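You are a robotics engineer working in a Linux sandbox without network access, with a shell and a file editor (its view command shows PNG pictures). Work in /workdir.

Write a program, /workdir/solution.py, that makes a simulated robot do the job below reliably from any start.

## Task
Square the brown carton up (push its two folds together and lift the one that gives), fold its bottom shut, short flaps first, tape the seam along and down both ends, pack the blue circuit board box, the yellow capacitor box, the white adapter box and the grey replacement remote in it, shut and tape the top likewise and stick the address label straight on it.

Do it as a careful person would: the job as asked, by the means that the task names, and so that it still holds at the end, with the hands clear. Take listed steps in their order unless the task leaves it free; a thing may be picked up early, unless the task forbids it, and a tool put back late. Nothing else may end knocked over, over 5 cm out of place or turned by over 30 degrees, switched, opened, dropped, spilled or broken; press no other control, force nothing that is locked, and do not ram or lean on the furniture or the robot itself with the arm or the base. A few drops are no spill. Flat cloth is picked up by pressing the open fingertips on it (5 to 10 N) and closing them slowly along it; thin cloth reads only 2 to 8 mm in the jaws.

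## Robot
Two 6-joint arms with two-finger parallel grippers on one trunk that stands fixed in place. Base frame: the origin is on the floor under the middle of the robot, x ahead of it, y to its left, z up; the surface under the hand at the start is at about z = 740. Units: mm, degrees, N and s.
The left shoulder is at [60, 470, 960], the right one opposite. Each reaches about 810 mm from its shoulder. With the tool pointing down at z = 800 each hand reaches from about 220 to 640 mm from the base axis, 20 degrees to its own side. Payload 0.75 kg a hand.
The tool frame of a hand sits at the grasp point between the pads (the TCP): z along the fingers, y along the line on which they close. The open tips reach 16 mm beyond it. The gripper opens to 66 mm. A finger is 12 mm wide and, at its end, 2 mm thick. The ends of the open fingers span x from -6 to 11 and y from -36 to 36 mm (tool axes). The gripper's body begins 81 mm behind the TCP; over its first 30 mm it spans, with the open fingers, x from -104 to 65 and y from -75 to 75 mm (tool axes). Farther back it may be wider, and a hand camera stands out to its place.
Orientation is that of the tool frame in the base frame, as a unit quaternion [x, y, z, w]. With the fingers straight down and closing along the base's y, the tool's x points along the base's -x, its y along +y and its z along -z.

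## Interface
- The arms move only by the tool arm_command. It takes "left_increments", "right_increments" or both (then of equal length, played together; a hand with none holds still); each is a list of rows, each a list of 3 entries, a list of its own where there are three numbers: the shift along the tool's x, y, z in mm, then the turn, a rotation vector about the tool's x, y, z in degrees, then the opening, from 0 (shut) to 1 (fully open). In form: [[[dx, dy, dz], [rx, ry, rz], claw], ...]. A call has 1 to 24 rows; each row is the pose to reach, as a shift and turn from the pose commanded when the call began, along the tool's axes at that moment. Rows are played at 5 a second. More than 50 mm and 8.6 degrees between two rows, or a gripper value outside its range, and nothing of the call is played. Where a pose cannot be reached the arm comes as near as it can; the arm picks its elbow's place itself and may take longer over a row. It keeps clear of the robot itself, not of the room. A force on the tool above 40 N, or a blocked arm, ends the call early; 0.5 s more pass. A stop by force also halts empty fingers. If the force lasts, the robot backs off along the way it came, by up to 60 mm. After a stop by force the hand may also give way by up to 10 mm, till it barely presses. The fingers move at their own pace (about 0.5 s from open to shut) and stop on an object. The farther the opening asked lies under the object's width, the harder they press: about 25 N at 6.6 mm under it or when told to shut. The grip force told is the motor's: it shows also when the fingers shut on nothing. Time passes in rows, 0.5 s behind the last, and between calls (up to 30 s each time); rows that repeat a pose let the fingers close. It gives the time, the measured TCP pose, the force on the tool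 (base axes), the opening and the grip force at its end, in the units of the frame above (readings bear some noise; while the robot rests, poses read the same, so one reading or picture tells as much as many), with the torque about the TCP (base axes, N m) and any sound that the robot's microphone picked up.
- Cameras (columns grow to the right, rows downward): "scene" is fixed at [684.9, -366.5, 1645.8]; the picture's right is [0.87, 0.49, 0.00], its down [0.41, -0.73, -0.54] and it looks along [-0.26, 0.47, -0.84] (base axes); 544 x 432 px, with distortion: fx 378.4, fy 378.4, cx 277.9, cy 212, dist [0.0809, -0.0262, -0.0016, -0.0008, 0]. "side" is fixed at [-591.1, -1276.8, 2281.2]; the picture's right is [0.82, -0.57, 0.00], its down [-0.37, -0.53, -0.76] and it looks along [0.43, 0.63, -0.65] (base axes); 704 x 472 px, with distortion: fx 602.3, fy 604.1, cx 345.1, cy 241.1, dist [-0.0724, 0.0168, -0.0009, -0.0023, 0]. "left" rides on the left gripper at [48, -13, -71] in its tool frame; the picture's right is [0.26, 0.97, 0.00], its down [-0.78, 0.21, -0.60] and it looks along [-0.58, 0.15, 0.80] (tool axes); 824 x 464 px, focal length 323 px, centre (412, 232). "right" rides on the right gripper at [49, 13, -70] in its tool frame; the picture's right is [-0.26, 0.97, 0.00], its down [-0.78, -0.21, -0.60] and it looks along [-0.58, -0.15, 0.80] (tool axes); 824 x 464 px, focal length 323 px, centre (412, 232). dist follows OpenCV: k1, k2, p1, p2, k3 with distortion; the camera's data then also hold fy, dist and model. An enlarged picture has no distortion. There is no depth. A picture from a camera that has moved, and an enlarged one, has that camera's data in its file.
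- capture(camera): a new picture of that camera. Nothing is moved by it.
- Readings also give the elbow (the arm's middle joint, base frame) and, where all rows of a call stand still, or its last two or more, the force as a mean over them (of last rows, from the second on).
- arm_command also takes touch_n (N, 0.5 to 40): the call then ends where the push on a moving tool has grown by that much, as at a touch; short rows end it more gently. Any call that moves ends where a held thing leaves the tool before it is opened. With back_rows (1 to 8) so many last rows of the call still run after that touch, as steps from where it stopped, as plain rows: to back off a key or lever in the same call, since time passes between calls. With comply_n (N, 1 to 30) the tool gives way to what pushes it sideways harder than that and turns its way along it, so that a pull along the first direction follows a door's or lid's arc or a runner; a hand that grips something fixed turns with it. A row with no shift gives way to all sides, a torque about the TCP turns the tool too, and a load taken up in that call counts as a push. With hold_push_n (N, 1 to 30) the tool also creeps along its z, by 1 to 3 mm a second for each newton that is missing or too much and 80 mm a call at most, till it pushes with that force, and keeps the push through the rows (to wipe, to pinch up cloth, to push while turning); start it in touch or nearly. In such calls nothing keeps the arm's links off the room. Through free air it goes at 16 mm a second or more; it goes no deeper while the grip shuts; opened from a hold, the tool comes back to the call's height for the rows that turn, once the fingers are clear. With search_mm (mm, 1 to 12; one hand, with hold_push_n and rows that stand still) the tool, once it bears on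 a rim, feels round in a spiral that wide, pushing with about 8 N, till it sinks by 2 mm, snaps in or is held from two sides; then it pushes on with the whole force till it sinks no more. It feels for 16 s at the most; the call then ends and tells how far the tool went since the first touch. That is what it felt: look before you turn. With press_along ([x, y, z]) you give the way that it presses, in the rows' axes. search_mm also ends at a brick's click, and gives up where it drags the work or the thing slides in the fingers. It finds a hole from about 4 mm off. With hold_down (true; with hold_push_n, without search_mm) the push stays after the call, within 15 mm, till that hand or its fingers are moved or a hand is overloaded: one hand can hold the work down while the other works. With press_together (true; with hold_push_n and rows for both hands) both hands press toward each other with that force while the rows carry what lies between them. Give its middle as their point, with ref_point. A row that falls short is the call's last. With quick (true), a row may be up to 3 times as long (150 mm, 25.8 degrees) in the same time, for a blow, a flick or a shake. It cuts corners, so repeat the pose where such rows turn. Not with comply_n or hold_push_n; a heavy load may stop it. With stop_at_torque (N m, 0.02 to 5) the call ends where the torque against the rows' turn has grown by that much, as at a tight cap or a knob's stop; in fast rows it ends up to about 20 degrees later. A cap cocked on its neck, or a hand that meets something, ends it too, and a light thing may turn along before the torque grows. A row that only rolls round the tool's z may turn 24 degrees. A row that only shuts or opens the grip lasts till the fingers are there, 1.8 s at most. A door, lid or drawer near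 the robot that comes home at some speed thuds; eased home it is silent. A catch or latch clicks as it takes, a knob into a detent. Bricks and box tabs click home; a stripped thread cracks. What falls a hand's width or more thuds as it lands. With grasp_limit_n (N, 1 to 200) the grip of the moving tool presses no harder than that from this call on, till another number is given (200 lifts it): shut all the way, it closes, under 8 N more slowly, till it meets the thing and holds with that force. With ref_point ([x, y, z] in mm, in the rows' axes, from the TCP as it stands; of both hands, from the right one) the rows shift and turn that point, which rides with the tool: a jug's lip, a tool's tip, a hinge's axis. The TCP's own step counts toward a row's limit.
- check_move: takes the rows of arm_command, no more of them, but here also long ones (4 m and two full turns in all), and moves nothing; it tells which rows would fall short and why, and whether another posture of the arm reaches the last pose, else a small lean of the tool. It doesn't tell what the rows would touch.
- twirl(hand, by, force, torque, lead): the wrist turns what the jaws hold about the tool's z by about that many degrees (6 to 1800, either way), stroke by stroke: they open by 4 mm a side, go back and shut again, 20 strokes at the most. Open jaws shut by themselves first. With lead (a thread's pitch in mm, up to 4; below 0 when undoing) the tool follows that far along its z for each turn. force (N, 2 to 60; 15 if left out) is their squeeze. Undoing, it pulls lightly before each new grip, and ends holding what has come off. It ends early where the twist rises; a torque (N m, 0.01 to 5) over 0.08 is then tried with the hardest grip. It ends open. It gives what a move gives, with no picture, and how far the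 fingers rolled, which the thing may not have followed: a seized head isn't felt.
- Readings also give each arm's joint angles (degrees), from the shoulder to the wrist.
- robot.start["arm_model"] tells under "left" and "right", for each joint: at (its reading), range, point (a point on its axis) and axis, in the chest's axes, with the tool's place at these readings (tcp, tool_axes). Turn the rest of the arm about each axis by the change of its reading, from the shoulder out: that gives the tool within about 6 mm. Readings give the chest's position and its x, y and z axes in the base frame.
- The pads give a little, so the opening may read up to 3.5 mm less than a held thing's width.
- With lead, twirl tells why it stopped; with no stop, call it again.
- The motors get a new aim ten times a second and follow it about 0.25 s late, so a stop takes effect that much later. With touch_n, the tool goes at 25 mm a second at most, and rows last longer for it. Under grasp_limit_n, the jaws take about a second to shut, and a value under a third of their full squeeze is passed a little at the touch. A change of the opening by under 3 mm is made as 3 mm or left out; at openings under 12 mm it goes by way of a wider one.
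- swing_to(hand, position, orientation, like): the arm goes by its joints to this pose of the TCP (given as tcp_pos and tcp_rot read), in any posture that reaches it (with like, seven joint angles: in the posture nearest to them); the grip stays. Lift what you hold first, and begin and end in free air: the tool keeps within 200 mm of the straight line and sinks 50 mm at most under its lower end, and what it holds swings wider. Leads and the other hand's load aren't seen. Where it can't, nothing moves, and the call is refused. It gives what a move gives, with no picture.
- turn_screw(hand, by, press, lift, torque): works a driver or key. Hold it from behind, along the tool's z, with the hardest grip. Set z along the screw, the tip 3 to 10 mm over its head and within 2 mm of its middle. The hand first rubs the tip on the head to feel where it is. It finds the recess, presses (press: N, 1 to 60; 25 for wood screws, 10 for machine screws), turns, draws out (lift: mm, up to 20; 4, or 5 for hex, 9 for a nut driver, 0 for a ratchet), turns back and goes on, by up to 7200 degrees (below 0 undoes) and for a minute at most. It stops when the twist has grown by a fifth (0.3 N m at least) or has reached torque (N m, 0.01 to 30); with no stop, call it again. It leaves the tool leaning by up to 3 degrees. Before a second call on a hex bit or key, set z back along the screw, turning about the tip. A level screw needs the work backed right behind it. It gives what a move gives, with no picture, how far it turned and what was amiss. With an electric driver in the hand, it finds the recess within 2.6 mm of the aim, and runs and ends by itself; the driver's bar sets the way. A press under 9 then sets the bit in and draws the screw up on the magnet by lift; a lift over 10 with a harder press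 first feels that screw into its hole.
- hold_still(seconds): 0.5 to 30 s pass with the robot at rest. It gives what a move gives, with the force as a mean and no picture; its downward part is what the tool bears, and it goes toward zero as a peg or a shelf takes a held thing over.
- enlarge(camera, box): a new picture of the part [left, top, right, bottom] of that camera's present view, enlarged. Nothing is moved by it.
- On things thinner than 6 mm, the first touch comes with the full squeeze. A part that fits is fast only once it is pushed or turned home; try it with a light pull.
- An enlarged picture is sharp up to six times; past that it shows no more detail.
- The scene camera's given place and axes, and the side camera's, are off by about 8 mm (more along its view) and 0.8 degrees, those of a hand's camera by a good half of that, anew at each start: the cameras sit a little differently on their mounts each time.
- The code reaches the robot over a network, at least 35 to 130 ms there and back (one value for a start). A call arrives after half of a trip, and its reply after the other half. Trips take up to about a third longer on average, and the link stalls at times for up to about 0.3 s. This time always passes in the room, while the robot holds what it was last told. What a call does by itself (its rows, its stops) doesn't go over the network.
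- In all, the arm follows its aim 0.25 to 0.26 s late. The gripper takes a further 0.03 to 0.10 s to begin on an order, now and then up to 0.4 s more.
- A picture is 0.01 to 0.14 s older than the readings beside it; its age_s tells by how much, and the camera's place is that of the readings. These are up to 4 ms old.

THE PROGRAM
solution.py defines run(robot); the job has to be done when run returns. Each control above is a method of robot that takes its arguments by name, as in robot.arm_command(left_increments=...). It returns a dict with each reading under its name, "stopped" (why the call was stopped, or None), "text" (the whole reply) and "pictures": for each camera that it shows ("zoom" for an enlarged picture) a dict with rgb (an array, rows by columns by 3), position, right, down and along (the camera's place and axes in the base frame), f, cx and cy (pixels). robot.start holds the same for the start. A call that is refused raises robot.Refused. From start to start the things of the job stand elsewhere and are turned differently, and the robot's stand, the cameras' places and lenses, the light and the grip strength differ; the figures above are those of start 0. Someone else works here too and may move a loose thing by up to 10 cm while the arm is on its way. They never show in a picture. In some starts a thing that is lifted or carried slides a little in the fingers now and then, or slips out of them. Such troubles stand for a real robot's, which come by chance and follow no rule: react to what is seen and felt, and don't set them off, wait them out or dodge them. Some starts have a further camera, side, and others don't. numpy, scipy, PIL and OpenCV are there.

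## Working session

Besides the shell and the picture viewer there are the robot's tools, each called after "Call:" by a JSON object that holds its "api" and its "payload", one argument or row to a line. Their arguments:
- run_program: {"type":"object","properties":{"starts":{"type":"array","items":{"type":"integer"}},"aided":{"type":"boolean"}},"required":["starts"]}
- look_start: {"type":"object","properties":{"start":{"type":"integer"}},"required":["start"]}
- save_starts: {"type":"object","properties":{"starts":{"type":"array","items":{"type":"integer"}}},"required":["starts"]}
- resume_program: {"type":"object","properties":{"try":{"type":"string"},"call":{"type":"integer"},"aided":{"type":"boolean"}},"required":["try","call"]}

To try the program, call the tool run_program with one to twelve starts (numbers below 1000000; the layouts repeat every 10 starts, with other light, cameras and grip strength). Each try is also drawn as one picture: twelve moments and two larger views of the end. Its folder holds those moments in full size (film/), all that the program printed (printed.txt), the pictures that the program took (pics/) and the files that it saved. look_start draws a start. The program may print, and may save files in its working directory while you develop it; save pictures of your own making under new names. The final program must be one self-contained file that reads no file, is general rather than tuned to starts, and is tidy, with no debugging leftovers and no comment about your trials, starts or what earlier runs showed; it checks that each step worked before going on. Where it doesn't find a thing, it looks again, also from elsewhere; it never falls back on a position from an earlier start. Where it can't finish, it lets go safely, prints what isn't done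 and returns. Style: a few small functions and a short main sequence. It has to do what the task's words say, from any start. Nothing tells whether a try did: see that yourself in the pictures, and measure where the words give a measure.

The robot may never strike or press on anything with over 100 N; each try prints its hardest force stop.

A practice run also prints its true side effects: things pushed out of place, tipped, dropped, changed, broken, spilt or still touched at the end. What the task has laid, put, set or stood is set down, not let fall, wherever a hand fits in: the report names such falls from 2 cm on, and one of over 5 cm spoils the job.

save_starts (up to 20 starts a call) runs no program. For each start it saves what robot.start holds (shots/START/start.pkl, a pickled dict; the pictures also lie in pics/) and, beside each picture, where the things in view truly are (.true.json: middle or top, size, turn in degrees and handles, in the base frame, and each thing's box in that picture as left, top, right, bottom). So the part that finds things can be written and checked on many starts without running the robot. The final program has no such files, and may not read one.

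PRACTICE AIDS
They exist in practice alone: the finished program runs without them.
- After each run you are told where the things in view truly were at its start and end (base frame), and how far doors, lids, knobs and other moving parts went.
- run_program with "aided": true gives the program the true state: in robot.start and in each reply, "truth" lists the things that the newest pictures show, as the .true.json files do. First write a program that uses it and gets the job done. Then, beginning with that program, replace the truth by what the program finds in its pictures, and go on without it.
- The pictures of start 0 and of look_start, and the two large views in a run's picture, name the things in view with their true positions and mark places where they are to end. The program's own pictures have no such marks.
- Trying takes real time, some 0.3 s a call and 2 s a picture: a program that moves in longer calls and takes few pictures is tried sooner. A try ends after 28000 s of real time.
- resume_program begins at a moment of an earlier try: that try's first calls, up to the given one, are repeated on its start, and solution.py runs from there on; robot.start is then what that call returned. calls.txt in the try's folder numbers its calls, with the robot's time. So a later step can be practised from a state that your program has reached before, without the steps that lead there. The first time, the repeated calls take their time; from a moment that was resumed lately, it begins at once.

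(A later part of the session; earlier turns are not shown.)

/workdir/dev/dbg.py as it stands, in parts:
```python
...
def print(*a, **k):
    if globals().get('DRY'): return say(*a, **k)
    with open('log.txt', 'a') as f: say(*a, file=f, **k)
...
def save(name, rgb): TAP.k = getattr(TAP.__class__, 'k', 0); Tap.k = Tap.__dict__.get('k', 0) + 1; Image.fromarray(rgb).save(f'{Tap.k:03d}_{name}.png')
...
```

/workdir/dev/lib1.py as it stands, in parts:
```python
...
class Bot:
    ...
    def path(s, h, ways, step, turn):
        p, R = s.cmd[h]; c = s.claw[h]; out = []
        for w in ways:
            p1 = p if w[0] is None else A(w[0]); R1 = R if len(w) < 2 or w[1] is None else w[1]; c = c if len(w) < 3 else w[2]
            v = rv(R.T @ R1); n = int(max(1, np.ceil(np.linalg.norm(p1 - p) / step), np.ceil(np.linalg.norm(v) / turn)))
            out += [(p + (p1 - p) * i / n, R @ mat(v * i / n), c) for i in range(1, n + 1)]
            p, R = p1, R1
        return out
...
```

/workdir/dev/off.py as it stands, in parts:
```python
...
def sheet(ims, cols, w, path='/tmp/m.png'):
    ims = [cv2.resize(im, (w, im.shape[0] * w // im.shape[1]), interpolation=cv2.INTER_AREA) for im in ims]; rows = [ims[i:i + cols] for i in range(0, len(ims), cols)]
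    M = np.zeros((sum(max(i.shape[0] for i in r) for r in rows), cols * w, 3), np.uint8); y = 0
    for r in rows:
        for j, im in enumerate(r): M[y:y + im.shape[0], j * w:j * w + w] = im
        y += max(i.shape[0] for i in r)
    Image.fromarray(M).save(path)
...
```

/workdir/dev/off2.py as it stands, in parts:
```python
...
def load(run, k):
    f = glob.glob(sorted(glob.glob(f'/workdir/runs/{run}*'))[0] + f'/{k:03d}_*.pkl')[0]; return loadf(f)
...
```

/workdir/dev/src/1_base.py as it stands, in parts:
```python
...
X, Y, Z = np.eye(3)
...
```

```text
truly, at the end (base frame, mm): brown carton middle [453.0, 48.0, 792.0], turned 179.0 degrees; blue circuit board box middle [452.0, 127.0, 756.0], turned 89.0 degrees; brown carton inside top [454.0, 125.0, 748.0], turned 179.0 degrees; yellow capacitor box middle [524.0, 129.0, 762.0], turned 87.0 degrees; white adapter box middle [382.0, 131.0, 764.0], turned -91.0 degrees; grey replacement remote middle [459.0, 117.0, 789.0], turned 179.0 degrees; address label middle [457.0, 92.0, 845.0], turned -91.0 degrees; brown carton back top flap middle [451.0, 164.0, 843.0], turned to 90.1 degrees (shut 90.0, open 0.0); green polish jar middle [322.0, -538.0, 769.0], turned -90.0 degrees; brown carton right top flap middle [378.0, 127.0, 839.0], turned to 89.9 degrees (shut 90.0, open 0.0); red screen brush middle [318.0, -478.0, 785.0], turned -90.0 degrees; brown carton back wall middle [451.0, 202.0, 792.0], turned to 91.6 degrees (shut 90.0, open 0.0); brown carton front top flap middle [454.0, 86.0, 843.0], turned to 90.2 degrees (shut 90.0, open 0.0); brown carton left top flap middle [526.0, 123.0, 839.0], turned to 89.9 degrees (shut 90.0, open 0.0); brown carton right wall middle [340.0, 127.0, 792.0],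 turned to 88.4 degrees (shut 90.0, open 0.0); brown carton back bottom flap middle [451.0, 164.0, 742.0], turned to 90.0 degrees (shut 90.0, open 0.0)
truly, parts that move: brown carton left bottom flap turns from 90 (shut) to 0 (open) degrees: 0 at the start, -1.1 to 151.5 on the way, 89.7 at the end; brown carton left wall turns from 90 (shut) to 0 (open) degrees: 2 at the start, 2 to 135 on the way, 88.4 at the end; brown carton front bottom flap turns from 90 (shut) to 0 (open) degrees: 0 at the start, -1.5 to 90.6 on the way, 90 at the end; brown carton left top flap turns from 90 (shut) to 0 (open) degrees: 0 at the start, -65.5 to 122.5 on the way, 89.9 at the end; brown carton front top flap turns from 90 (shut) to 0 (open) degrees: 0 at the start, -94.7 to 90.3 on the way, 90.2 at the end; brown carton back bottom flap turns from 90 (shut) to 0 (open) degrees: 0 at the start, -2.5 to 90.5 on the way, 90 at the end; brown carton back wall turns from 90 (shut) to 0 (open) degrees: 178 at the start, 45 to 178 on the way, 91.6 at the end; brown carton back top flap turns from 90 (shut) to 0 (open) degrees: 0 at the start, -96.1 to 91 on the way, 90.1 at the end
The carton is packed, taped and labelled.

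start 76: the program ran to its end; ended at 2025 s after 870 calls; force stops 0; side effects: none; picture: runs/084_start76/film.png
truly, at the start (base frame, mm): brown carton middle [522.0, 225.0, 742.0], turned -95.0 degrees; blue circuit board box middle [369.0, 466.0, 753.0], turned -83.0 degrees; brown carton inside top [477.0, 229.0, 818.0], turned -95.0 degrees; yellow capacitor box middle [471.0, 470.0, 755.0], turned -104.0 degrees; white adapter box middle [558.0, 489.0, 757.0], turned -82.0 degrees; grey replacement remote middle [599.0, -285.0, 749.0], turned -13.0 degrees; address label middle [664.0, 526.0, 815.0], turned -114.0 degrees; brown carton right bottom flap middle [420.0, 49.0, 744.0], turned to -0.0 degrees (shut 90.0, open 0.0); brown carton back bottom flap middle [419.0, 84.0, 751.0], turned to 0.0 degrees (shut 90.0, open 0.0); brown carton right wall middle [504.0, 41.0, 744.0], turned to 2.0 degrees (shut 90.0, open 0.0); brown carton back wall middle [508.0, 76.0, 751.0], turned to 178.0 degrees (shut 90.0, open 0.0); brown carton left bottom flap middle [441.0, 268.0, 748.0], turned to 0.0 degrees (shut 90.0, open 0.0); red tape gun middle [512.0, -128.0, 769.0], turned -13.0 degrees; brown carton front bottom flap middle [433.0, 234.0, 742.0], turned to 0.0 degrees (shut 90.0, open 0.0); brown carton left wall middle [525.0, 260.0, 748.0], turned to 2.0 degrees (shut 90.0, open 0.0); brown carton right top flap middle [589.0, 33.0, 744.0], turned to -0.0 degrees (shut 90.0, open 0.0)
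truly, at the end (base frame, mm): brown carton middle [452.0, 42.0, 792.0], turned 180.0 degrees; blue circuit board box middle [452.0, 120.0, 756.0], turned -91.0 degrees; brown carton inside top [453.0, 118.0, 748.0], turned 180.0 degrees; yellow capacitor box middle [524.0, 118.0, 762.0], turned -92.0 degrees; white adapter box middle [377.0, 135.0, 764.0], turned -86.0 degrees; grey replacement remote middle [445.0, 110.0, 789.0], turned -1.0 degrees; address label middle [458.0, 86.0, 845.0], turned -91.0 degrees; brown carton back top flap middle [451.0, 157.0, 843.0], turned to 90.1 degrees (shut 90.0, open 0.0); brown carton right top flap middle [378.0, 119.0, 839.0], turned to 89.9 degrees (shut 90.0, open 0.0); green polish jar middle [372.0, -538.0, 769.0], turned -90.0 degrees; brown carton back wall middle [451.0, 195.0, 792.0], turned to 91.0 degrees (shut 90.0, open 0.0); red screen brush middle [368.0, -478.0, 785.0], turned -90.0 degrees; brown carton left top flap middle [525.0, 118.0, 839.0], turned to 89.9 degrees (shut 90.0, open 0.0); brown carton front top flap middle [453.0, 80.0, 843.0], turned to 90.2 degrees (shut 90.0, open 0.0); brown carton right wall middle [340.0, 119.0, 792.0], turned to 89.0 degrees (shut 90.0, open 0.0); brown carton back bottom flap middle [451.0, 157.0, 742.0], turned to 90.0 degrees (shut 90.0, open 0.0)
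truly, parts that move: brown carton right bottom flap turns from 90 (shut) to 0 (open) degrees: -0 at the start, -0 to 153.6 on the way, 89.7 at the end; brown carton back bottom flap turns from 90 (shut) to 0 (open) degrees: 0 at the start, -2.4 to 90.5 on the way, 90 at the end; brown carton right wall turns from 90 (shut) to 0 (open) degrees: 2 at the start, 2 to 135 on the way, 89 at the end; brown carton back wall turns from 90 (shut) to 0 (open) degrees: 178 at the start, 45 to 178 on the way, 91 at the end; brown carton left bottom flap turns from 90 (shut) to 0 (open) degrees: 0 at the start, 0 to 141 on the way, 89.7 at the end; brown carton front bottom flap turns from 90 (shut) to 0 (open) degrees: 0 at the start, -1.5 to 90.5 on the way, 90 at the end; brown carton left wall turns from 90 (shut) to 0 (open) degrees: 2 at the start, 2 to 135 on the way, 89 at the end; brown carton right top flap turns from 90 (shut) to 0 (open) degrees: -0 at the start, -64.3 to 119.9 on the way, 89.9 at the end
The carton is packed, taped and labelled.

start 77: the program ran to its end; ended at 2093 s after 875 calls; force stops 0; side effects: none; picture: runs/084_start77/film.png
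truly, at the start (base frame, mm): brown carton middle [452.0, 243.0, 742.0], turned -83.0 degrees; blue circuit board box middle [336.0, 538.0, 753.0], turned 1.0 degrees; brown carton inside top [408.0, 238.0, 818.0], turned -83.0 degrees; yellow capacitor box middle [385.0, 432.0, 755.0], turned 24.0 degrees; white adapter box middle [535.0, 427.0, 757.0], turned -117.0 degrees; grey replacement remote middle [392.0, -286.0, 749.0], turned -144.0 degrees; address label middle [645.0, 498.0, 815.0], turned -76.0 degrees; brown carton back bottom flap middle [382.0, 84.0, 751.0], turned to 0.0 degrees (shut 90.0, open 0.0); brown carton right bottom flap middle [390.0, 50.0, 744.0], turned to -0.0 degrees (shut 90.0, open 0.0); brown carton left bottom flap middle [364.0, 268.0, 748.0], turned to 0.0 degrees (shut 90.0, open 0.0); brown carton left wall middle [448.0, 278.0, 748.0], turned to 2.0 degrees (shut 90.0, open 0.0); brown carton back wall middle [470.0, 95.0, 751.0], turned to 178.0 degrees (shut 90.0, open 0.0); brown carton right wall middle [475.0, 60.0, 744.0], turned to 2.0 degrees (shut 90.0, open 0.0); red tape gun middle [439.0, -129.0, 769.0], turned -5.0 degrees; brown carton front bottom flap middle [364.0, 233.0, 742.0], turned to 0.0 degrees (shut 90.0, open 0.0); brown carton left top flap middle [532.0, 288.0, 748.0], turned to 0.0 degrees (shut 90.0, open 0.0)
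truly, at the end (base frame, mm): brown carton middle [454.0, 38.0, 792.0], turned 179.0 degrees; blue circuit board box middle [452.0, 114.0, 756.0], turned -90.0 degrees; brown carton inside top [455.0, 115.0, 748.0], turned 179.0 degrees; yellow capacitor box middle [524.0, 114.0, 762.0], turned -91.0 degrees; white adapter box middle [377.0, 117.0, 764.0], turned -91.0 degrees; grey replacement remote middle [456.0, 106.0, 789.0], turned 179.0 degrees; address label middle [454.0, 81.0, 845.0], turned -91.0 degrees; brown carton back top flap middle [449.0, 153.0, 843.0], turned to 90.0 degrees (shut 90.0, open 0.0); red screen brush middle [318.0, -478.0, 785.0], turned -90.0 degrees; brown carton right top flap middle [378.0, 117.0, 839.0], turned to 89.9 degrees (shut 90.0, open 0.0); brown carton back wall middle [449.0, 191.0, 792.0], turned to 92.6 degrees (shut 90.0, open 0.0); brown carton front top flap middle [454.0, 76.0, 843.0], turned to 90.2 degrees (shut 90.0, open 0.0); brown carton left top flap middle [525.0, 112.0, 839.0], turned to 89.9 degrees (shut 90.0, open 0.0); brown carton right wall middle [340.0, 116.0, 792.0], turned to 87.4 degrees (shut 90.0, open 0.0); brown carton back bottom flap middle [449.0, 153.0, 742.0], turned to 90.0 degrees (shut 90.0, open 0.0); brown carton left wall middle [563.0, 113.0, 792.0], turned to 87.4 degrees (shut 90.0, open 0.0)
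truly, parts that move: brown carton back bottom flap turns from 90 (shut) to 0 (open) degrees: 0 at the start, -2.5 to 90.4 on the way, 90 at the end; brown carton right bottom flap turns from 90 (shut) to 0 (open) degrees: -0 at the start, -0 to 152.7 on the way, 89.7 at the end; brown carton left bottom flap turns from 90 (shut) to 0 (open) degrees: 0 at the start, 0 to 143.8 on the way, 89.7 at the end; brown carton left wall turns from 90 (shut) to 0 (open) degrees: 2 at the start, 2 to 135 on the way, 87.4 at the end; brown carton back wall turns from 90 (shut) to 0 (open) degrees: 178 at the start, 45 to 178 on the way, 92.6 at the end; brown carton right wall turns from 90 (shut) to 0 (open) degrees: 2 at the start, 2 to 135 on the way, 87.4 at the end; brown carton front bottom flap turns from 90 (shut) to 0 (open) degrees: 0 at the start, -1.5 to 90.4 on the way, 90 at the end; brown carton left top flap turns from 90 (shut) to 0 (open) degrees: 0 at the start, -68.9 to 122.6 on the way, 89.9 at the end
The carton is packed, taped and labelled.

start 78: the program ran to its end; ended at 2117 s after 889 calls; force stops 0; side effects: none; picture: runs/084_start78/film.png
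truly, at the start (base frame, mm): brown carton middle [412.0, 220.0, 742.0], turned -91.0 degrees; blue circuit board box middle [409.0, 531.0, 753.0], turned -24.0 degrees; brown carton inside top [367.0, 221.0, 818.0], turned -91.0 degrees; yellow capacitor box middle [395.0, 392.0, 755.0], turned -31.0 degrees; white adapter box middle [513.0, 410.0, 757.0], turned -62.0 degrees; grey replacement remote middle [383.0, -254.0, 749.0], turned 172.0 degrees; address label middle [653.0, 489.0, 815.0], turned -105.0 degrees; brown carton back bottom flap middle [321.0, 71.0, 751.0], turned to 0.0 degrees (shut 90.0, open 0.0); brown carton back wall middle [410.0, 70.0, 751.0], turned to 178.0 degrees (shut 90.0, open 0.0); brown carton right wall middle [410.0, 35.0, 744.0], turned to 2.0 degrees (shut 90.0, open 0.0); brown carton front bottom flap middle [323.0, 221.0, 742.0], turned to 0.0 degrees (shut 90.0, open 0.0); brown carton left bottom flap middle [327.0, 256.0, 748.0], turned to 0.0 degrees (shut 90.0, open 0.0); brown carton back top flap middle [499.0, 69.0, 751.0], turned to 0.0 degrees (shut 90.0, open 0.0); brown carton right top flap middle [494.0, 34.0, 744.0], turned to -0.0 degrees (shut 90.0, open 0.0); brown carton left wall middle [412.0, 255.0, 748.0], turned to 2.0 degrees (shut 90.0, open 0.0); red tape gun middle [442.0, -139.0, 769.0], turned 0.0 degrees
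truly, at the end (base frame, mm): brown carton middle [458.0, 45.0, 792.0], turned 180.0 degrees; blue circuit board box middle [454.0, 122.0, 756.0], turned -90.0 degrees; brown carton inside top [459.0, 121.0, 748.0], turned 180.0 degrees; yellow capacitor box middle [524.0, 122.0, 762.0], turned -91.0 degrees; white adapter box middle [384.0, 124.0, 764.0], turned -91.0 degrees; grey replacement remote middle [460.0, 110.0, 789.0], turned 180.0 degrees; address label middle [460.0, 91.0, 845.0], turned -91.0 degrees; brown carton back top flap middle [453.0, 160.0, 843.0], turned to 90.1 degrees (shut 90.0, open 0.0); green polish jar middle [322.0, -538.0, 769.0], turned -90.0 degrees; red screen brush middle [318.0, -478.0, 785.0], turned -90.0 degrees; brown carton right top flap middle [382.0, 123.0, 839.0], turned to 89.9 degrees (shut 90.0, open 0.0); brown carton back wall middle [453.0, 198.0, 792.0], turned to 92.3 degrees (shut 90.0, open 0.0); brown carton front top flap middle [458.0, 83.0, 843.0], turned to 90.2 degrees (shut 90.0, open 0.0); brown carton left top flap middle [529.0, 119.0, 839.0], turned to 89.9 degrees (shut 90.0, open 0.0); brown carton right wall middle [344.0, 122.0, 792.0], turned to 87.7 degrees (shut 90.0, open 0.0); brown carton back bottom flap middle [453.0, 160.0, 742.0], turned to 90.0 degrees (shut 90.0, open 0.0)
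truly, parts that move: brown carton back bottom flap turns from 90 (shut) to 0 (open) degrees: 0 at the start, -2.5 to 90.4 on the way, 90 at the end; brown carton back wall turns from 90 (shut) to 0 (open) degrees: 178 at the start, 45 to 178 on the way, 92.3 at the end; brown carton right wall turns from 90 (shut) to 0 (open) degrees: 2 at the start, 2 to 135 on the way, 87.7 at the end; brown carton front bottom flap turns from 90 (shut) to 0 (open) degrees: 0 at the start, -1.5 to 90.4 on the way, 90 at the end; brown carton left bottom flap turns from 90 (shut) to 0 (open) degrees: 0 at the start, -0.1 to 149.3 on the way, 89.7 at the end; brown carton back top flap turns from 90 (shut) to 0 (open) degrees: 0 at the start, -93.9 to 90.3 on the way, 90.1 at the end; brown carton right top flap turns from 90 (shut) to 0 (open) degrees: -0 at the start, -69 to 119.9 on the way, 89.9 at the end; brown carton left wall turns from 90 (shut) to 0 (open) degrees: 2 at the start, 2 to 135 on the way, 87.7 at the end
The carton is packed, taped and labelled.

start 79: the program ran to its end; ended at 2032 s after 866 calls; force stops 0; side effects: none; picture: runs/084_start79/film.png
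truly, at the start (base frame, mm): brown carton middle [502.0, 215.0, 742.0], turned -90.0 degrees; blue circuit board box middle [363.0, 502.0, 753.0], turned -114.0 degrees; brown carton inside top [457.0, 215.0, 818.0], turned -90.0 degrees; yellow capacitor box middle [492.0, 550.0, 755.0], turned -37.0 degrees; white adapter box middle [484.0, 421.0, 757.0], turned -75.0 degrees; grey replacement remote middle [468.0, -314.0, 749.0], turned 9.0 degrees; address label middle [672.0, 475.0, 815.0], turned -90.0 degrees; brown carton back bottom flap middle [413.0, 65.0, 751.0], turned to 0.0 degrees (shut 90.0, open 0.0); brown carton right bottom flap middle [417.0, 30.0, 744.0], turned to -0.0 degrees (shut 90.0, open 0.0); brown carton front bottom flap middle [413.0, 215.0, 742.0], turned to 0.0 degrees (shut 90.0, open 0.0); brown carton back wall middle [502.0, 65.0, 751.0], turned to 178.0 degrees (shut 90.0, open 0.0); brown carton right wall middle [502.0, 30.0, 744.0], turned to 2.0 degrees (shut 90.0, open 0.0); brown carton left bottom flap middle [417.0, 250.0, 748.0], turned to 0.0 degrees (shut 90.0, open 0.0); brown carton left wall middle [502.0, 250.0, 748.0], turned to 2.0 degrees (shut 90.0, open 0.0); red tape gun middle [511.0, -140.0, 769.0], turned 0.0 degrees; brown carton back top flap middle [591.0, 65.0, 751.0], turned to 0.0 degrees (shut 90.0, open 0.0)
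truly, at the end (base frame, mm): brown carton middle [454.0, 44.0, 792.0], turned 180.0 degrees; blue circuit board box middle [453.0, 119.0, 756.0], turned -89.0 degrees; brown carton inside top [454.0, 121.0, 748.0], turned 180.0 degrees; yellow capacitor box middle [524.0, 133.0, 762.0], turned -88.0 degrees; white adapter box middle [379.0, 121.0, 764.0], turned -90.0 degrees; grey replacement remote middle [447.0, 110.0, 789.0], turned -1.0 degrees; address label middle [456.0, 84.0, 845.0], turned -92.0 degrees; brown carton back top flap middle [448.0, 160.0, 843.0], turned to 90.1 degrees (shut 90.0, open 0.0); brown carton right top flap middle [377.0, 123.0, 839.0], turned to 89.9 degrees (shut 90.0, open 0.0); green polish jar middle [372.0, -538.0, 769.0], turned -90.0 degrees; brown carton back wall middle [448.0, 198.0, 792.0], turned to 92.5 degrees (shut 90.0, open 0.0); red screen brush middle [368.0, -478.0, 785.0], turned -90.0 degrees; brown carton front top flap middle [454.0, 82.0, 843.0], turned to 90.2 degrees (shut 90.0, open 0.0); brown carton left top flap middle [525.0, 119.0, 839.0], turned to 89.9 degrees (shut 90.0, open 0.0); brown carton right wall middle [339.0, 122.0, 792.0], turned to 87.5 degrees (shut 90.0, open 0.0); brown carton back bottom flap middle [448.0, 160.0, 742.0], turned to 90.0 degrees (shut 90.0, open 0.0)
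truly, parts that move: brown carton back bottom flap turns from 90 (shut) to 0 (open) degrees: 0 at the start, -2.5 to 90.4 on the way, 90 at the end; brown carton right bottom flap turns from 90 (shut) to 0 (open) degrees: -0 at the start, -0 to 153.3 on the way, 89.7 at the end; brown carton front bottom flap turns from 90 (shut) to 0 (open) degrees: 0 at the start, -1.5 to 90.4 on the way, 90 at the end; brown carton back wall turns from 90 (shut) to 0 (open) degrees: 178 at the start, 45 to 178 on the way, 92.5 at the end; brown carton right wall turns from 90 (shut) to 0 (open) degrees: 2 at the start, 2 to 135 on the way, 87.5 at the end; brown carton left bottom flap turns from 90 (shut) to 0 (open) degrees: 0 at the start, 0 to 146 on the way, 89.7 at the end; brown carton left wall turns from 90 (shut) to 0 (open) degrees: 2 at the start, 2 to 135 on the way, 87.5 at the end; brown carton back top flap turns from 90 (shut) to 0 (open) degrees: 0 at the start, -95.7 to 90.7 on the way, 90.1 at the end
The carton is packed, taped and labelled.

start 80: the program ran to its end; ended at 2061 s after 905 calls; force stops 0; side effects: none; picture: runs/084_start80/film.png
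truly, at the start (base frame, mm): brown carton middle [383.0, 173.0, 742.0], turned -71.0 degrees; blue circuit board box middle [421.0, 536.0, 753.0], turned 1.0 degrees; brown carton inside top [341.0, 158.0, 818.0], turned -71.0 degrees; yellow capacitor box middle [404.0, 434.0, 755.0], turned -85.0 degrees; white adapter box middle [517.0, 406.0, 757.0], turned -98.0 degrees; grey replacement remote middle [389.0, -308.0, 749.0], turned -174.0 degrees; address label middle [603.0, 457.0, 815.0], turned -85.0 degrees; brown carton back bottom flap middle [348.0, 2.0, 751.0], turned to 0.0 degrees (shut 90.0, open 0.0); brown carton right bottom flap middle [363.0, -30.0, 744.0], turned to -0.0 degrees (shut 90.0, open 0.0); brown carton front bottom flap middle [299.0, 144.0, 742.0], turned to 0.0 degrees (shut 90.0, open 0.0); brown carton back wall middle [432.0, 31.0, 751.0], turned to 178.0 degrees (shut 90.0, open 0.0); brown carton left bottom flap middle [292.0, 178.0, 748.0], turned to 0.0 degrees (shut 90.0, open 0.0); brown carton left wall middle [372.0, 206.0, 748.0], turned to 2.0 degrees (shut 90.0, open 0.0); brown carton back top flap middle [516.0, 60.0, 751.0], turned to 0.0 degrees (shut 90.0, open 0.0); red tape gun middle [474.0, -123.0, 769.0], turned -7.0 degrees; brown carton front top flap middle [468.0, 201.0, 742.0], turned to 0.0 degrees (shut 90.0, open 0.0)
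truly, at the end (base frame, mm): brown carton middle [454.0, 44.0, 792.0], turned 179.0 degrees; blue circuit board box middle [452.0, 126.0, 756.0], turned -91.0 degrees; brown carton inside top [455.0, 121.0, 748.0], turned 179.0 degrees; yellow capacitor box middle [526.0, 122.0, 762.0], turned -91.0 degrees; white adapter box middle [384.0, 139.0, 764.0], turned -88.0 degrees; grey replacement remote middle [457.0, 116.0, 789.0], turned 178.0 degrees; address label middle [458.0, 90.0, 845.0], turned -89.0 degrees; brown carton back top flap middle [452.0, 160.0, 843.0], turned to 90.1 degrees (shut 90.0, open 0.0); brown carton right top flap middle [379.0, 123.0, 839.0], turned to 89.9 degrees (shut 90.0, open 0.0); green polish jar middle [322.0, -538.0, 769.0], turned -90.0 degrees; brown carton back wall middle [452.0, 198.0, 792.0], turned to 91.6 degrees (shut 90.0, open 0.0); red screen brush middle [318.0, -478.0, 785.0], turned -90.0 degrees; brown carton front top flap middle [455.0, 82.0, 843.0], turned to 90.2 degrees (shut 90.0, open 0.0); brown carton left top flap middle [527.0, 119.0, 839.0], turned to 89.9 degrees (shut 90.0, open 0.0); brown carton right wall middle [341.0, 123.0, 792.0], turned to 88.4 degrees (shut 90.0, open 0.0); brown carton back bottom flap middle [452.0, 160.0, 742.0], turned to 90.0 degrees (shut 90.0, open 0.0)
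truly, parts that move: brown carton back bottom flap turns from 90 (shut) to 0 (open) degrees: 0 at the start, -2.6 to 90.4 on the way, 90 at the end; brown carton right bottom flap turns from 90 (shut) to 0 (open) degrees: -0 at the start, -0 to 151.8 on the way, 89.7 at the end; brown carton front bottom flap turns from 90 (shut) to 0 (open) degrees: 0 at the start, -1.5 to 90.4 on the way, 90 at the end; brown carton back wall turns from 90 (shut) to 0 (open) degrees: 178 at the start, 45 to 178 on the way, 91.6 at the end; brown carton left bottom flap turns from 90 (shut) to 0 (open) degrees: 0 at the start, -0.3 to 142.1 on the way, 89.7 at the end; brown carton left wall turns from 90 (shut) to 0 (open) degrees: 2 at the start, 2 to 135 on the way, 88.4 at the end; brown carton back top flap turns from 90 (shut) to 0 (open) degrees: 0 at the start, -94.1 to 90.3 on the way, 90.1 at the end; brown carton front top flap turns from 90 (shut) to 0 (open) degrees: 0 at the start, -94.1 to 90.3 on the way, 90.2 at the end
pack: stopped in row 7 (left hand): the held thing left the tool
The carton is packed, taped and labelled.

start 81: the program ran to its end; ended at 2009 s after 862 calls; force stops 0; side effects: none; picture: runs/084_start81/film.png
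truly, at the start (base frame, mm): brown carton middle [434.0, 219.0, 742.0], turned -74.0 degrees; blue circuit board box middle [374.0, 432.0, 753.0], turned -88.0 degrees; brown carton inside top [391.0, 206.0, 818.0], turned -74.0 degrees; yellow capacitor box middle [481.0, 403.0, 755.0], turned 22.0 degrees; white adapter box middle [512.0, 499.0, 757.0], turned 14.0 degrees; grey replacement remote middle [482.0, -283.0, 749.0], turned -173.0 degrees; address label middle [688.0, 493.0, 815.0], turned -123.0 degrees; brown carton back bottom flap middle [391.0, 50.0, 751.0], turned to 0.0 degrees (shut 90.0, open 0.0); brown carton right bottom flap middle [405.0, 17.0, 744.0], turned to -0.0 degrees (shut 90.0, open 0.0); brown carton front bottom flap middle [349.0, 194.0, 742.0], turned to 0.0 degrees (shut 90.0, open 0.0); brown carton back wall middle [477.0, 75.0, 751.0], turned to 178.0 degrees (shut 90.0, open 0.0); brown carton left bottom flap middle [343.0, 228.0, 748.0], turned to 0.0 degrees (shut 90.0, open 0.0); brown carton right wall middle [487.0, 41.0, 744.0], turned to 2.0 degrees (shut 90.0, open 0.0); brown carton left wall middle [424.0, 253.0, 748.0], turned to 2.0 degrees (shut 90.0, open 0.0); brown carton left top flap middle [506.0, 277.0, 748.0], turned to 0.0 degrees (shut 90.0, open 0.0); brown carton front top flap middle [519.0, 244.0, 742.0], turned to 0.0 degrees (shut 90.0, open 0.0)
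truly, at the end (base frame, mm): brown carton middle [450.0, 48.0, 792.0], turned 180.0 degrees; blue circuit board box middle [448.0, 130.0, 756.0], turned -91.0 degrees; brown carton inside top [451.0, 125.0, 748.0], turned 180.0 degrees; yellow capacitor box middle [519.0, 122.0, 762.0], turned -88.0 degrees; white adapter box middle [378.0, 124.0, 764.0], turned -91.0 degrees; grey replacement remote middle [452.0, 117.0, 789.0], turned 179.0 degrees; address label middle [450.0, 97.0, 845.0], turned -90.0 degrees; brown carton back top flap middle [445.0, 164.0, 843.0], turned to 90.1 degrees (shut 90.0, open 0.0); brown carton right top flap middle [374.0, 127.0, 839.0], turned to 89.9 degrees (shut 90.0, open 0.0); green polish jar middle [372.0, -538.0, 769.0], turned -90.0 degrees; brown carton back wall middle [445.0, 202.0, 792.0], turned to 92.5 degrees (shut 90.0, open 0.0); red screen brush middle [368.0, -478.0, 785.0], turned -90.0 degrees; brown carton front top flap middle [450.0, 86.0, 843.0], turned to 90.2 degrees (shut 90.0, open 0.0); brown carton left top flap middle [521.0, 123.0, 839.0], turned to 89.9 degrees (shut 90.0, open 0.0); brown carton right wall middle [336.0, 126.0, 792.0], turned to 87.5 degrees (shut 90.0, open 0.0); brown carton back bottom flap middle [445.0, 164.0, 742.0], turned to 90.0 degrees (shut 90.0, open 0.0)
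truly, parts that move: brown carton back bottom flap turns from 90 (shut) to 0 (open) degrees: 0 at the start, -3 to 90.4 on the way, 90 at the end; brown carton right bottom flap turns from 90 (shut) to 0 (open) degrees: -0 at the start, -0 to 153.1 on the way, 89.7 at the end; brown carton front bottom flap turns from 90 (shut) to 0 (open) degrees: 0 at the start, -1.5 to 90.4 on the way, 90 at the end; brown carton back wall turns from 90 (shut) to 0 (open) degrees: 178 at the start, 45 to 178 on the way, 92.5 at the end; brown carton left bottom flap turns from 90 (shut) to 0 (open) degrees: 0 at the start, 0 to 149 on the way, 89.7 at the end; brown carton right wall turns from 90 (shut) to 0 (open) degrees: 2 at the start, 2 to 135 on the way, 87.5 at the end; brown carton left wall turns from 90 (shut) to 0 (open) degrees: 2 at the start, 2 to 135 on the way, 87.5 at the end; brown carton left top flap turns from 90 (shut) to 0 (open) degrees: 0 at the start, -71.4 to 122.5 on the way, 89.9 at the end
The carton is packed, taped and labelled.
```

```bash
cd /workdir; cp solution.py dev/final_084.py; ls runs/084_start70 runs/084_start70/film; ls runs/084_start70/pics | grep png | wc -l; ls runs/084_start70/pics | grep png | tr '\n' ' ' | cut -c1-2500; cat runs/084_start80/printed.txt; grep -c . runs/084_start70/calls.txt; head -3 runs/084_start70/calls.txt | cut -c1-200
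```

```text
runs/084_start70:
calls.txt
film
film.png
pics
printed.txt
solution.py

runs/084_start70/film:
00_0s.png
01_51s.png
02_105s.png
03_149s.png
04_271s.png
05_461s.png
06_735s.png
07_960s.png
08_1186s.png
09_1385s.png
10_1710s.png
11_2072s.png
196
000_left.png 000_right.png 000_scene.png 000_side.png 012_left.png 017_left.png 022_left.png 027_left.png 033_left.png 038_left.png 043_left.png 048_left.png 054_left.png 059_left.png 068_right.png 073_right.png 078_right.png 083_right.png 089_right.png 094_right.png 098_right.png 103_right.png 109_right.png 114_right.png 119_zoom.png 120_zoom.png 121_zoom.png 122_zoom.png 123_zoom.png 124_zoom.png 125_zoom.png 126_zoom.png 127_zoom.png 129_zoom.png 134_zoom.png 135_zoom.png 151_zoom.png 152_zoom.png 157_zoom.png 158_zoom.png 159_zoom.png 160_zoom.png 162_zoom.png 163_zoom.png 164_zoom.png 165_zoom.png 166_zoom.png 176_zoom.png 177_zoom.png 178_zoom.png 198_zoom.png 199_zoom.png 200_zoom.png 201_zoom.png 202_zoom.png 203_zoom.png 235_zoom.png 236_zoom.png 237_zoom.png 238_zoom.png 240_zoom.png 241_zoom.png 242_zoom.png 243_zoom.png 244_zoom.png 260_zoom.png 261_zoom.png 262_zoom.png 263_zoom.png 264_zoom.png 265_zoom.png 293_zoom.png 294_zoom.png 295_zoom.png 312_zoom.png 313_zoom.png 314_zoom.png 324_zoom.png 325_zoom.png 335_zoom.png 337_zoom.png 342_zoom.png 346_zoom.png 355_zoom.png 377_zoom.png 378_zoom.png 384_zoom.png 385_zoom.png 386_zoom.png 387_zoom.png 389_zoom.png 390_zoom.png 393_zoom.png 396_zoom.png 401_zoom.png 402_zoom.png 403_zoom.png 428_zoom.png 429_zoom.png 430_zoom.png 450_zoom.png 451_zoom.png 452_zoom.png 470_zoom.png 471_zoom.png 472_zoom.png 475_zoom.png 478_zoom.png 482_zoom.png 483_zoom.png 484_zoom.png 487_zoom.png 488_zoom.png 489_zoom.png 493_zoom.png 497_zoom.png 502_zoom.png 506_zoom.png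 527_zoom.png 528_zoom.png 529_zoom.png 532_zoom.png 533_zoom.png 534_zoom.png 539_zoom.png 543_zoom.png 547_zoom.png 551_zoom.png 571_zoom.png 572_zoom.png 573_zoom.png 576_zoom.png 577_zoom.png 578_zoom.png 581_zoom.png 582_zoom.png 583_zoom.png 588_zoom.png 593_zoom.png 598_zoom.png 603_zoom.png 623_zoom.png 624_zoom.png 625_zoom.png 629_zoom.png 630_zoom.png 631_zoom.png 636_zoom.png 640_zoom.png 645_zoom.png 649_zoom.png 667_zoom.png 668_zoom.png 669_zoom.png 688_zoom.png 689_zoom.png 690_zoom.png 713_zoom.png 714_zoom.png 715_zoom.png 739_zoom.png 740_zoom.png 741_zoom.png 751_zoom.png 752_zoom.png 762_zoom.png 764_zoom.png 769_zoom.png 772_zoom.png 781_zoom.png 803_zoom.png 804_zoom.png 810_zoom.png 811_zoom.png 812_zoom.png 813_zoom.png 814_zoom.png 815_zoom.png 818_zoom.png 821_zoom.png 826_zoom.png 827_zoom.png 828_zoom.png 849_zoom.png 850_zoom.png 851_zoom.png 855_zoom.png 856_zoom.png 871_zoom.png 872_zoom.png 876_zoom.png 877_z
pack: stopped in row 7 (left hand): the held thing left the tool
The carton is packed, taped and labelled.
860
1 4.7 s arm_command
2 5.5 s arm_command
3 11.1 s arm_command
```

View /workdir/runs/084_start70/film.png

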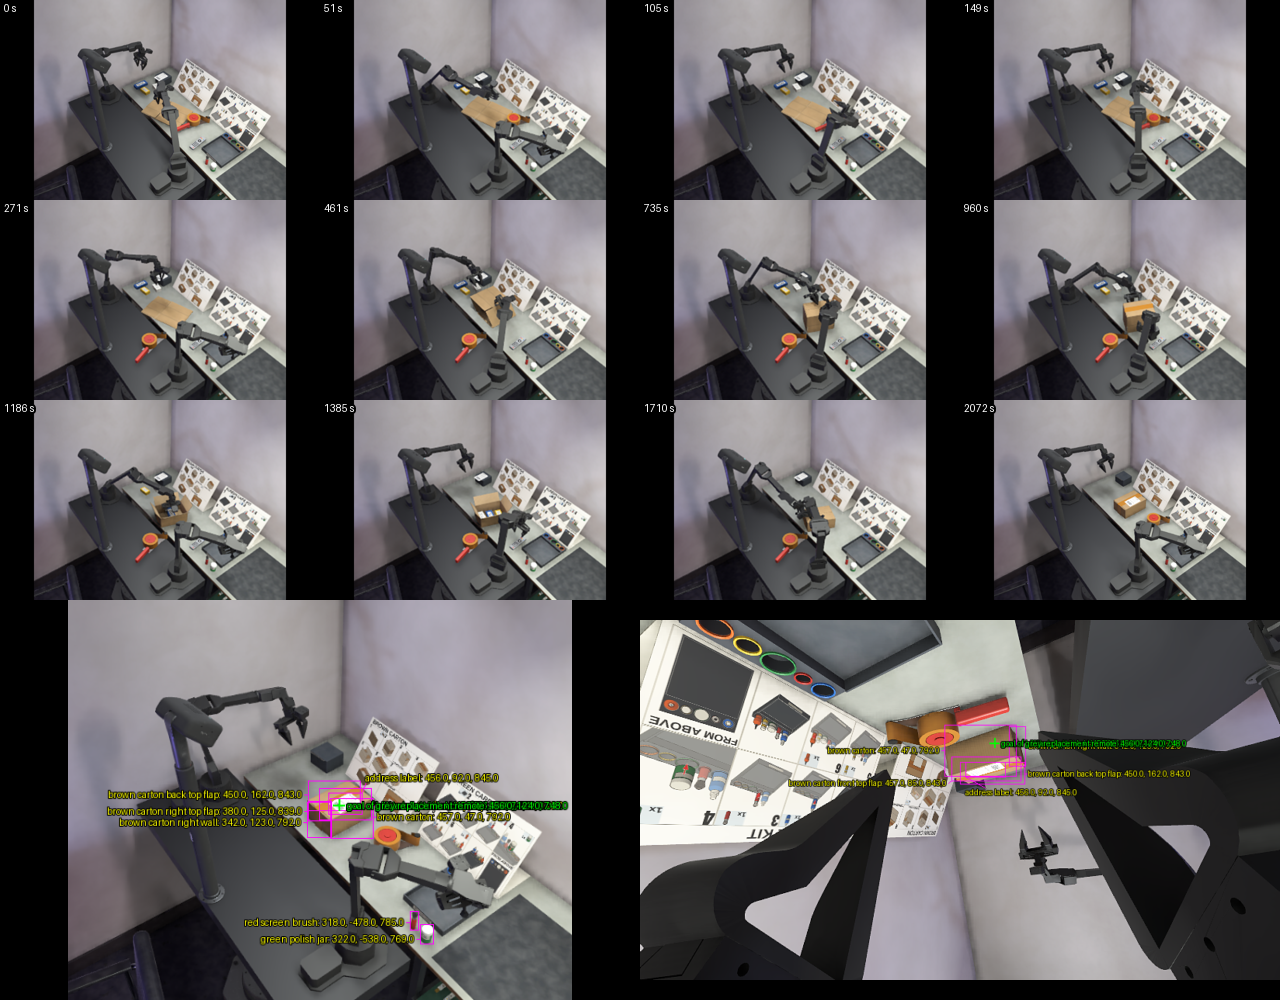

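```bash
cd /workdir; cat > dev/sheet.py <<'E'
#!/usr/bin/env python3
"""sheet.py RUN start...: per start a row: bottom seam, its two ends, top seam, its two ends, label"""
import sys, glob, json, os, numpy as np
from PIL import Image, ImageDraw
run, starts = sys.argv[1], sys.argv[2:]; W, H = 250, 160
out = Image.new('RGB', (7 * W, H * len(starts)))
for r, s in enumerate(starts):
    d = f'/workdir/runs/{run}_start{s}/pics'; Z = sorted((int(os.path.basename(f).split('_')[0]), f) for f in glob.glob(d + '/*_zoom.png'))
    P = [np.array(json.load(open(f[:-4] + '.json'))['position']) for _, f in Z]
    ends = [i for i in range(5, len(Z) - 1) if Z[i][0] - Z[i - 1][0] > 1 and Z[i + 1][0] - Z[i][0] in (2, 3, 4, 5) and P[i][2] < 1150 and P[i + 1][2] < 1150 and P[i][0] < 330 and P[i][1] > -20 and P[i + 1][1] < -100 and P[i+1][0] > 400]
    fs = []
    for i in ends: fs += [Z[max(k for k in range(i) if P[k][2] > 1400)][1], Z[i][1], Z[i + 1][1]]
    print(s, [Z[i][0] for i in ends], Z[-1][0])
    for c, f in enumerate(fs[:3] + fs[-3:] + [Z[-1][1]]): out.paste(Image.open(f).resize((W, H), Image.LANCZOS), (c * W, r * H))
    ImageDraw.Draw(out).text((3, r * H + 3), s, fill='yellow')
out.save('/tmp/sheet.png')
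E
chmod +x dev/sheet.py; dev/sheet.py 084 70 71 72 73 74 75; cp /tmp/sheet.png /tmp/sheet1.png; dev/sheet.py 084 76 77 78 79 80 81; cp /tmp/sheet.png /tmp/sheet2.png
```

```text
70 [393, 818] 923
71 [412, 834] 941
72 [392, 839] 946
73 [394, 822] 926
74 [393, 841] 945
75 [392, 856] 966
76 [395, 824] 933
77 [392, 833] 938
78 [407, 845] 952
79 [390, 817] 928
80 [394, 865] 968
81 [393, 818] 925
```

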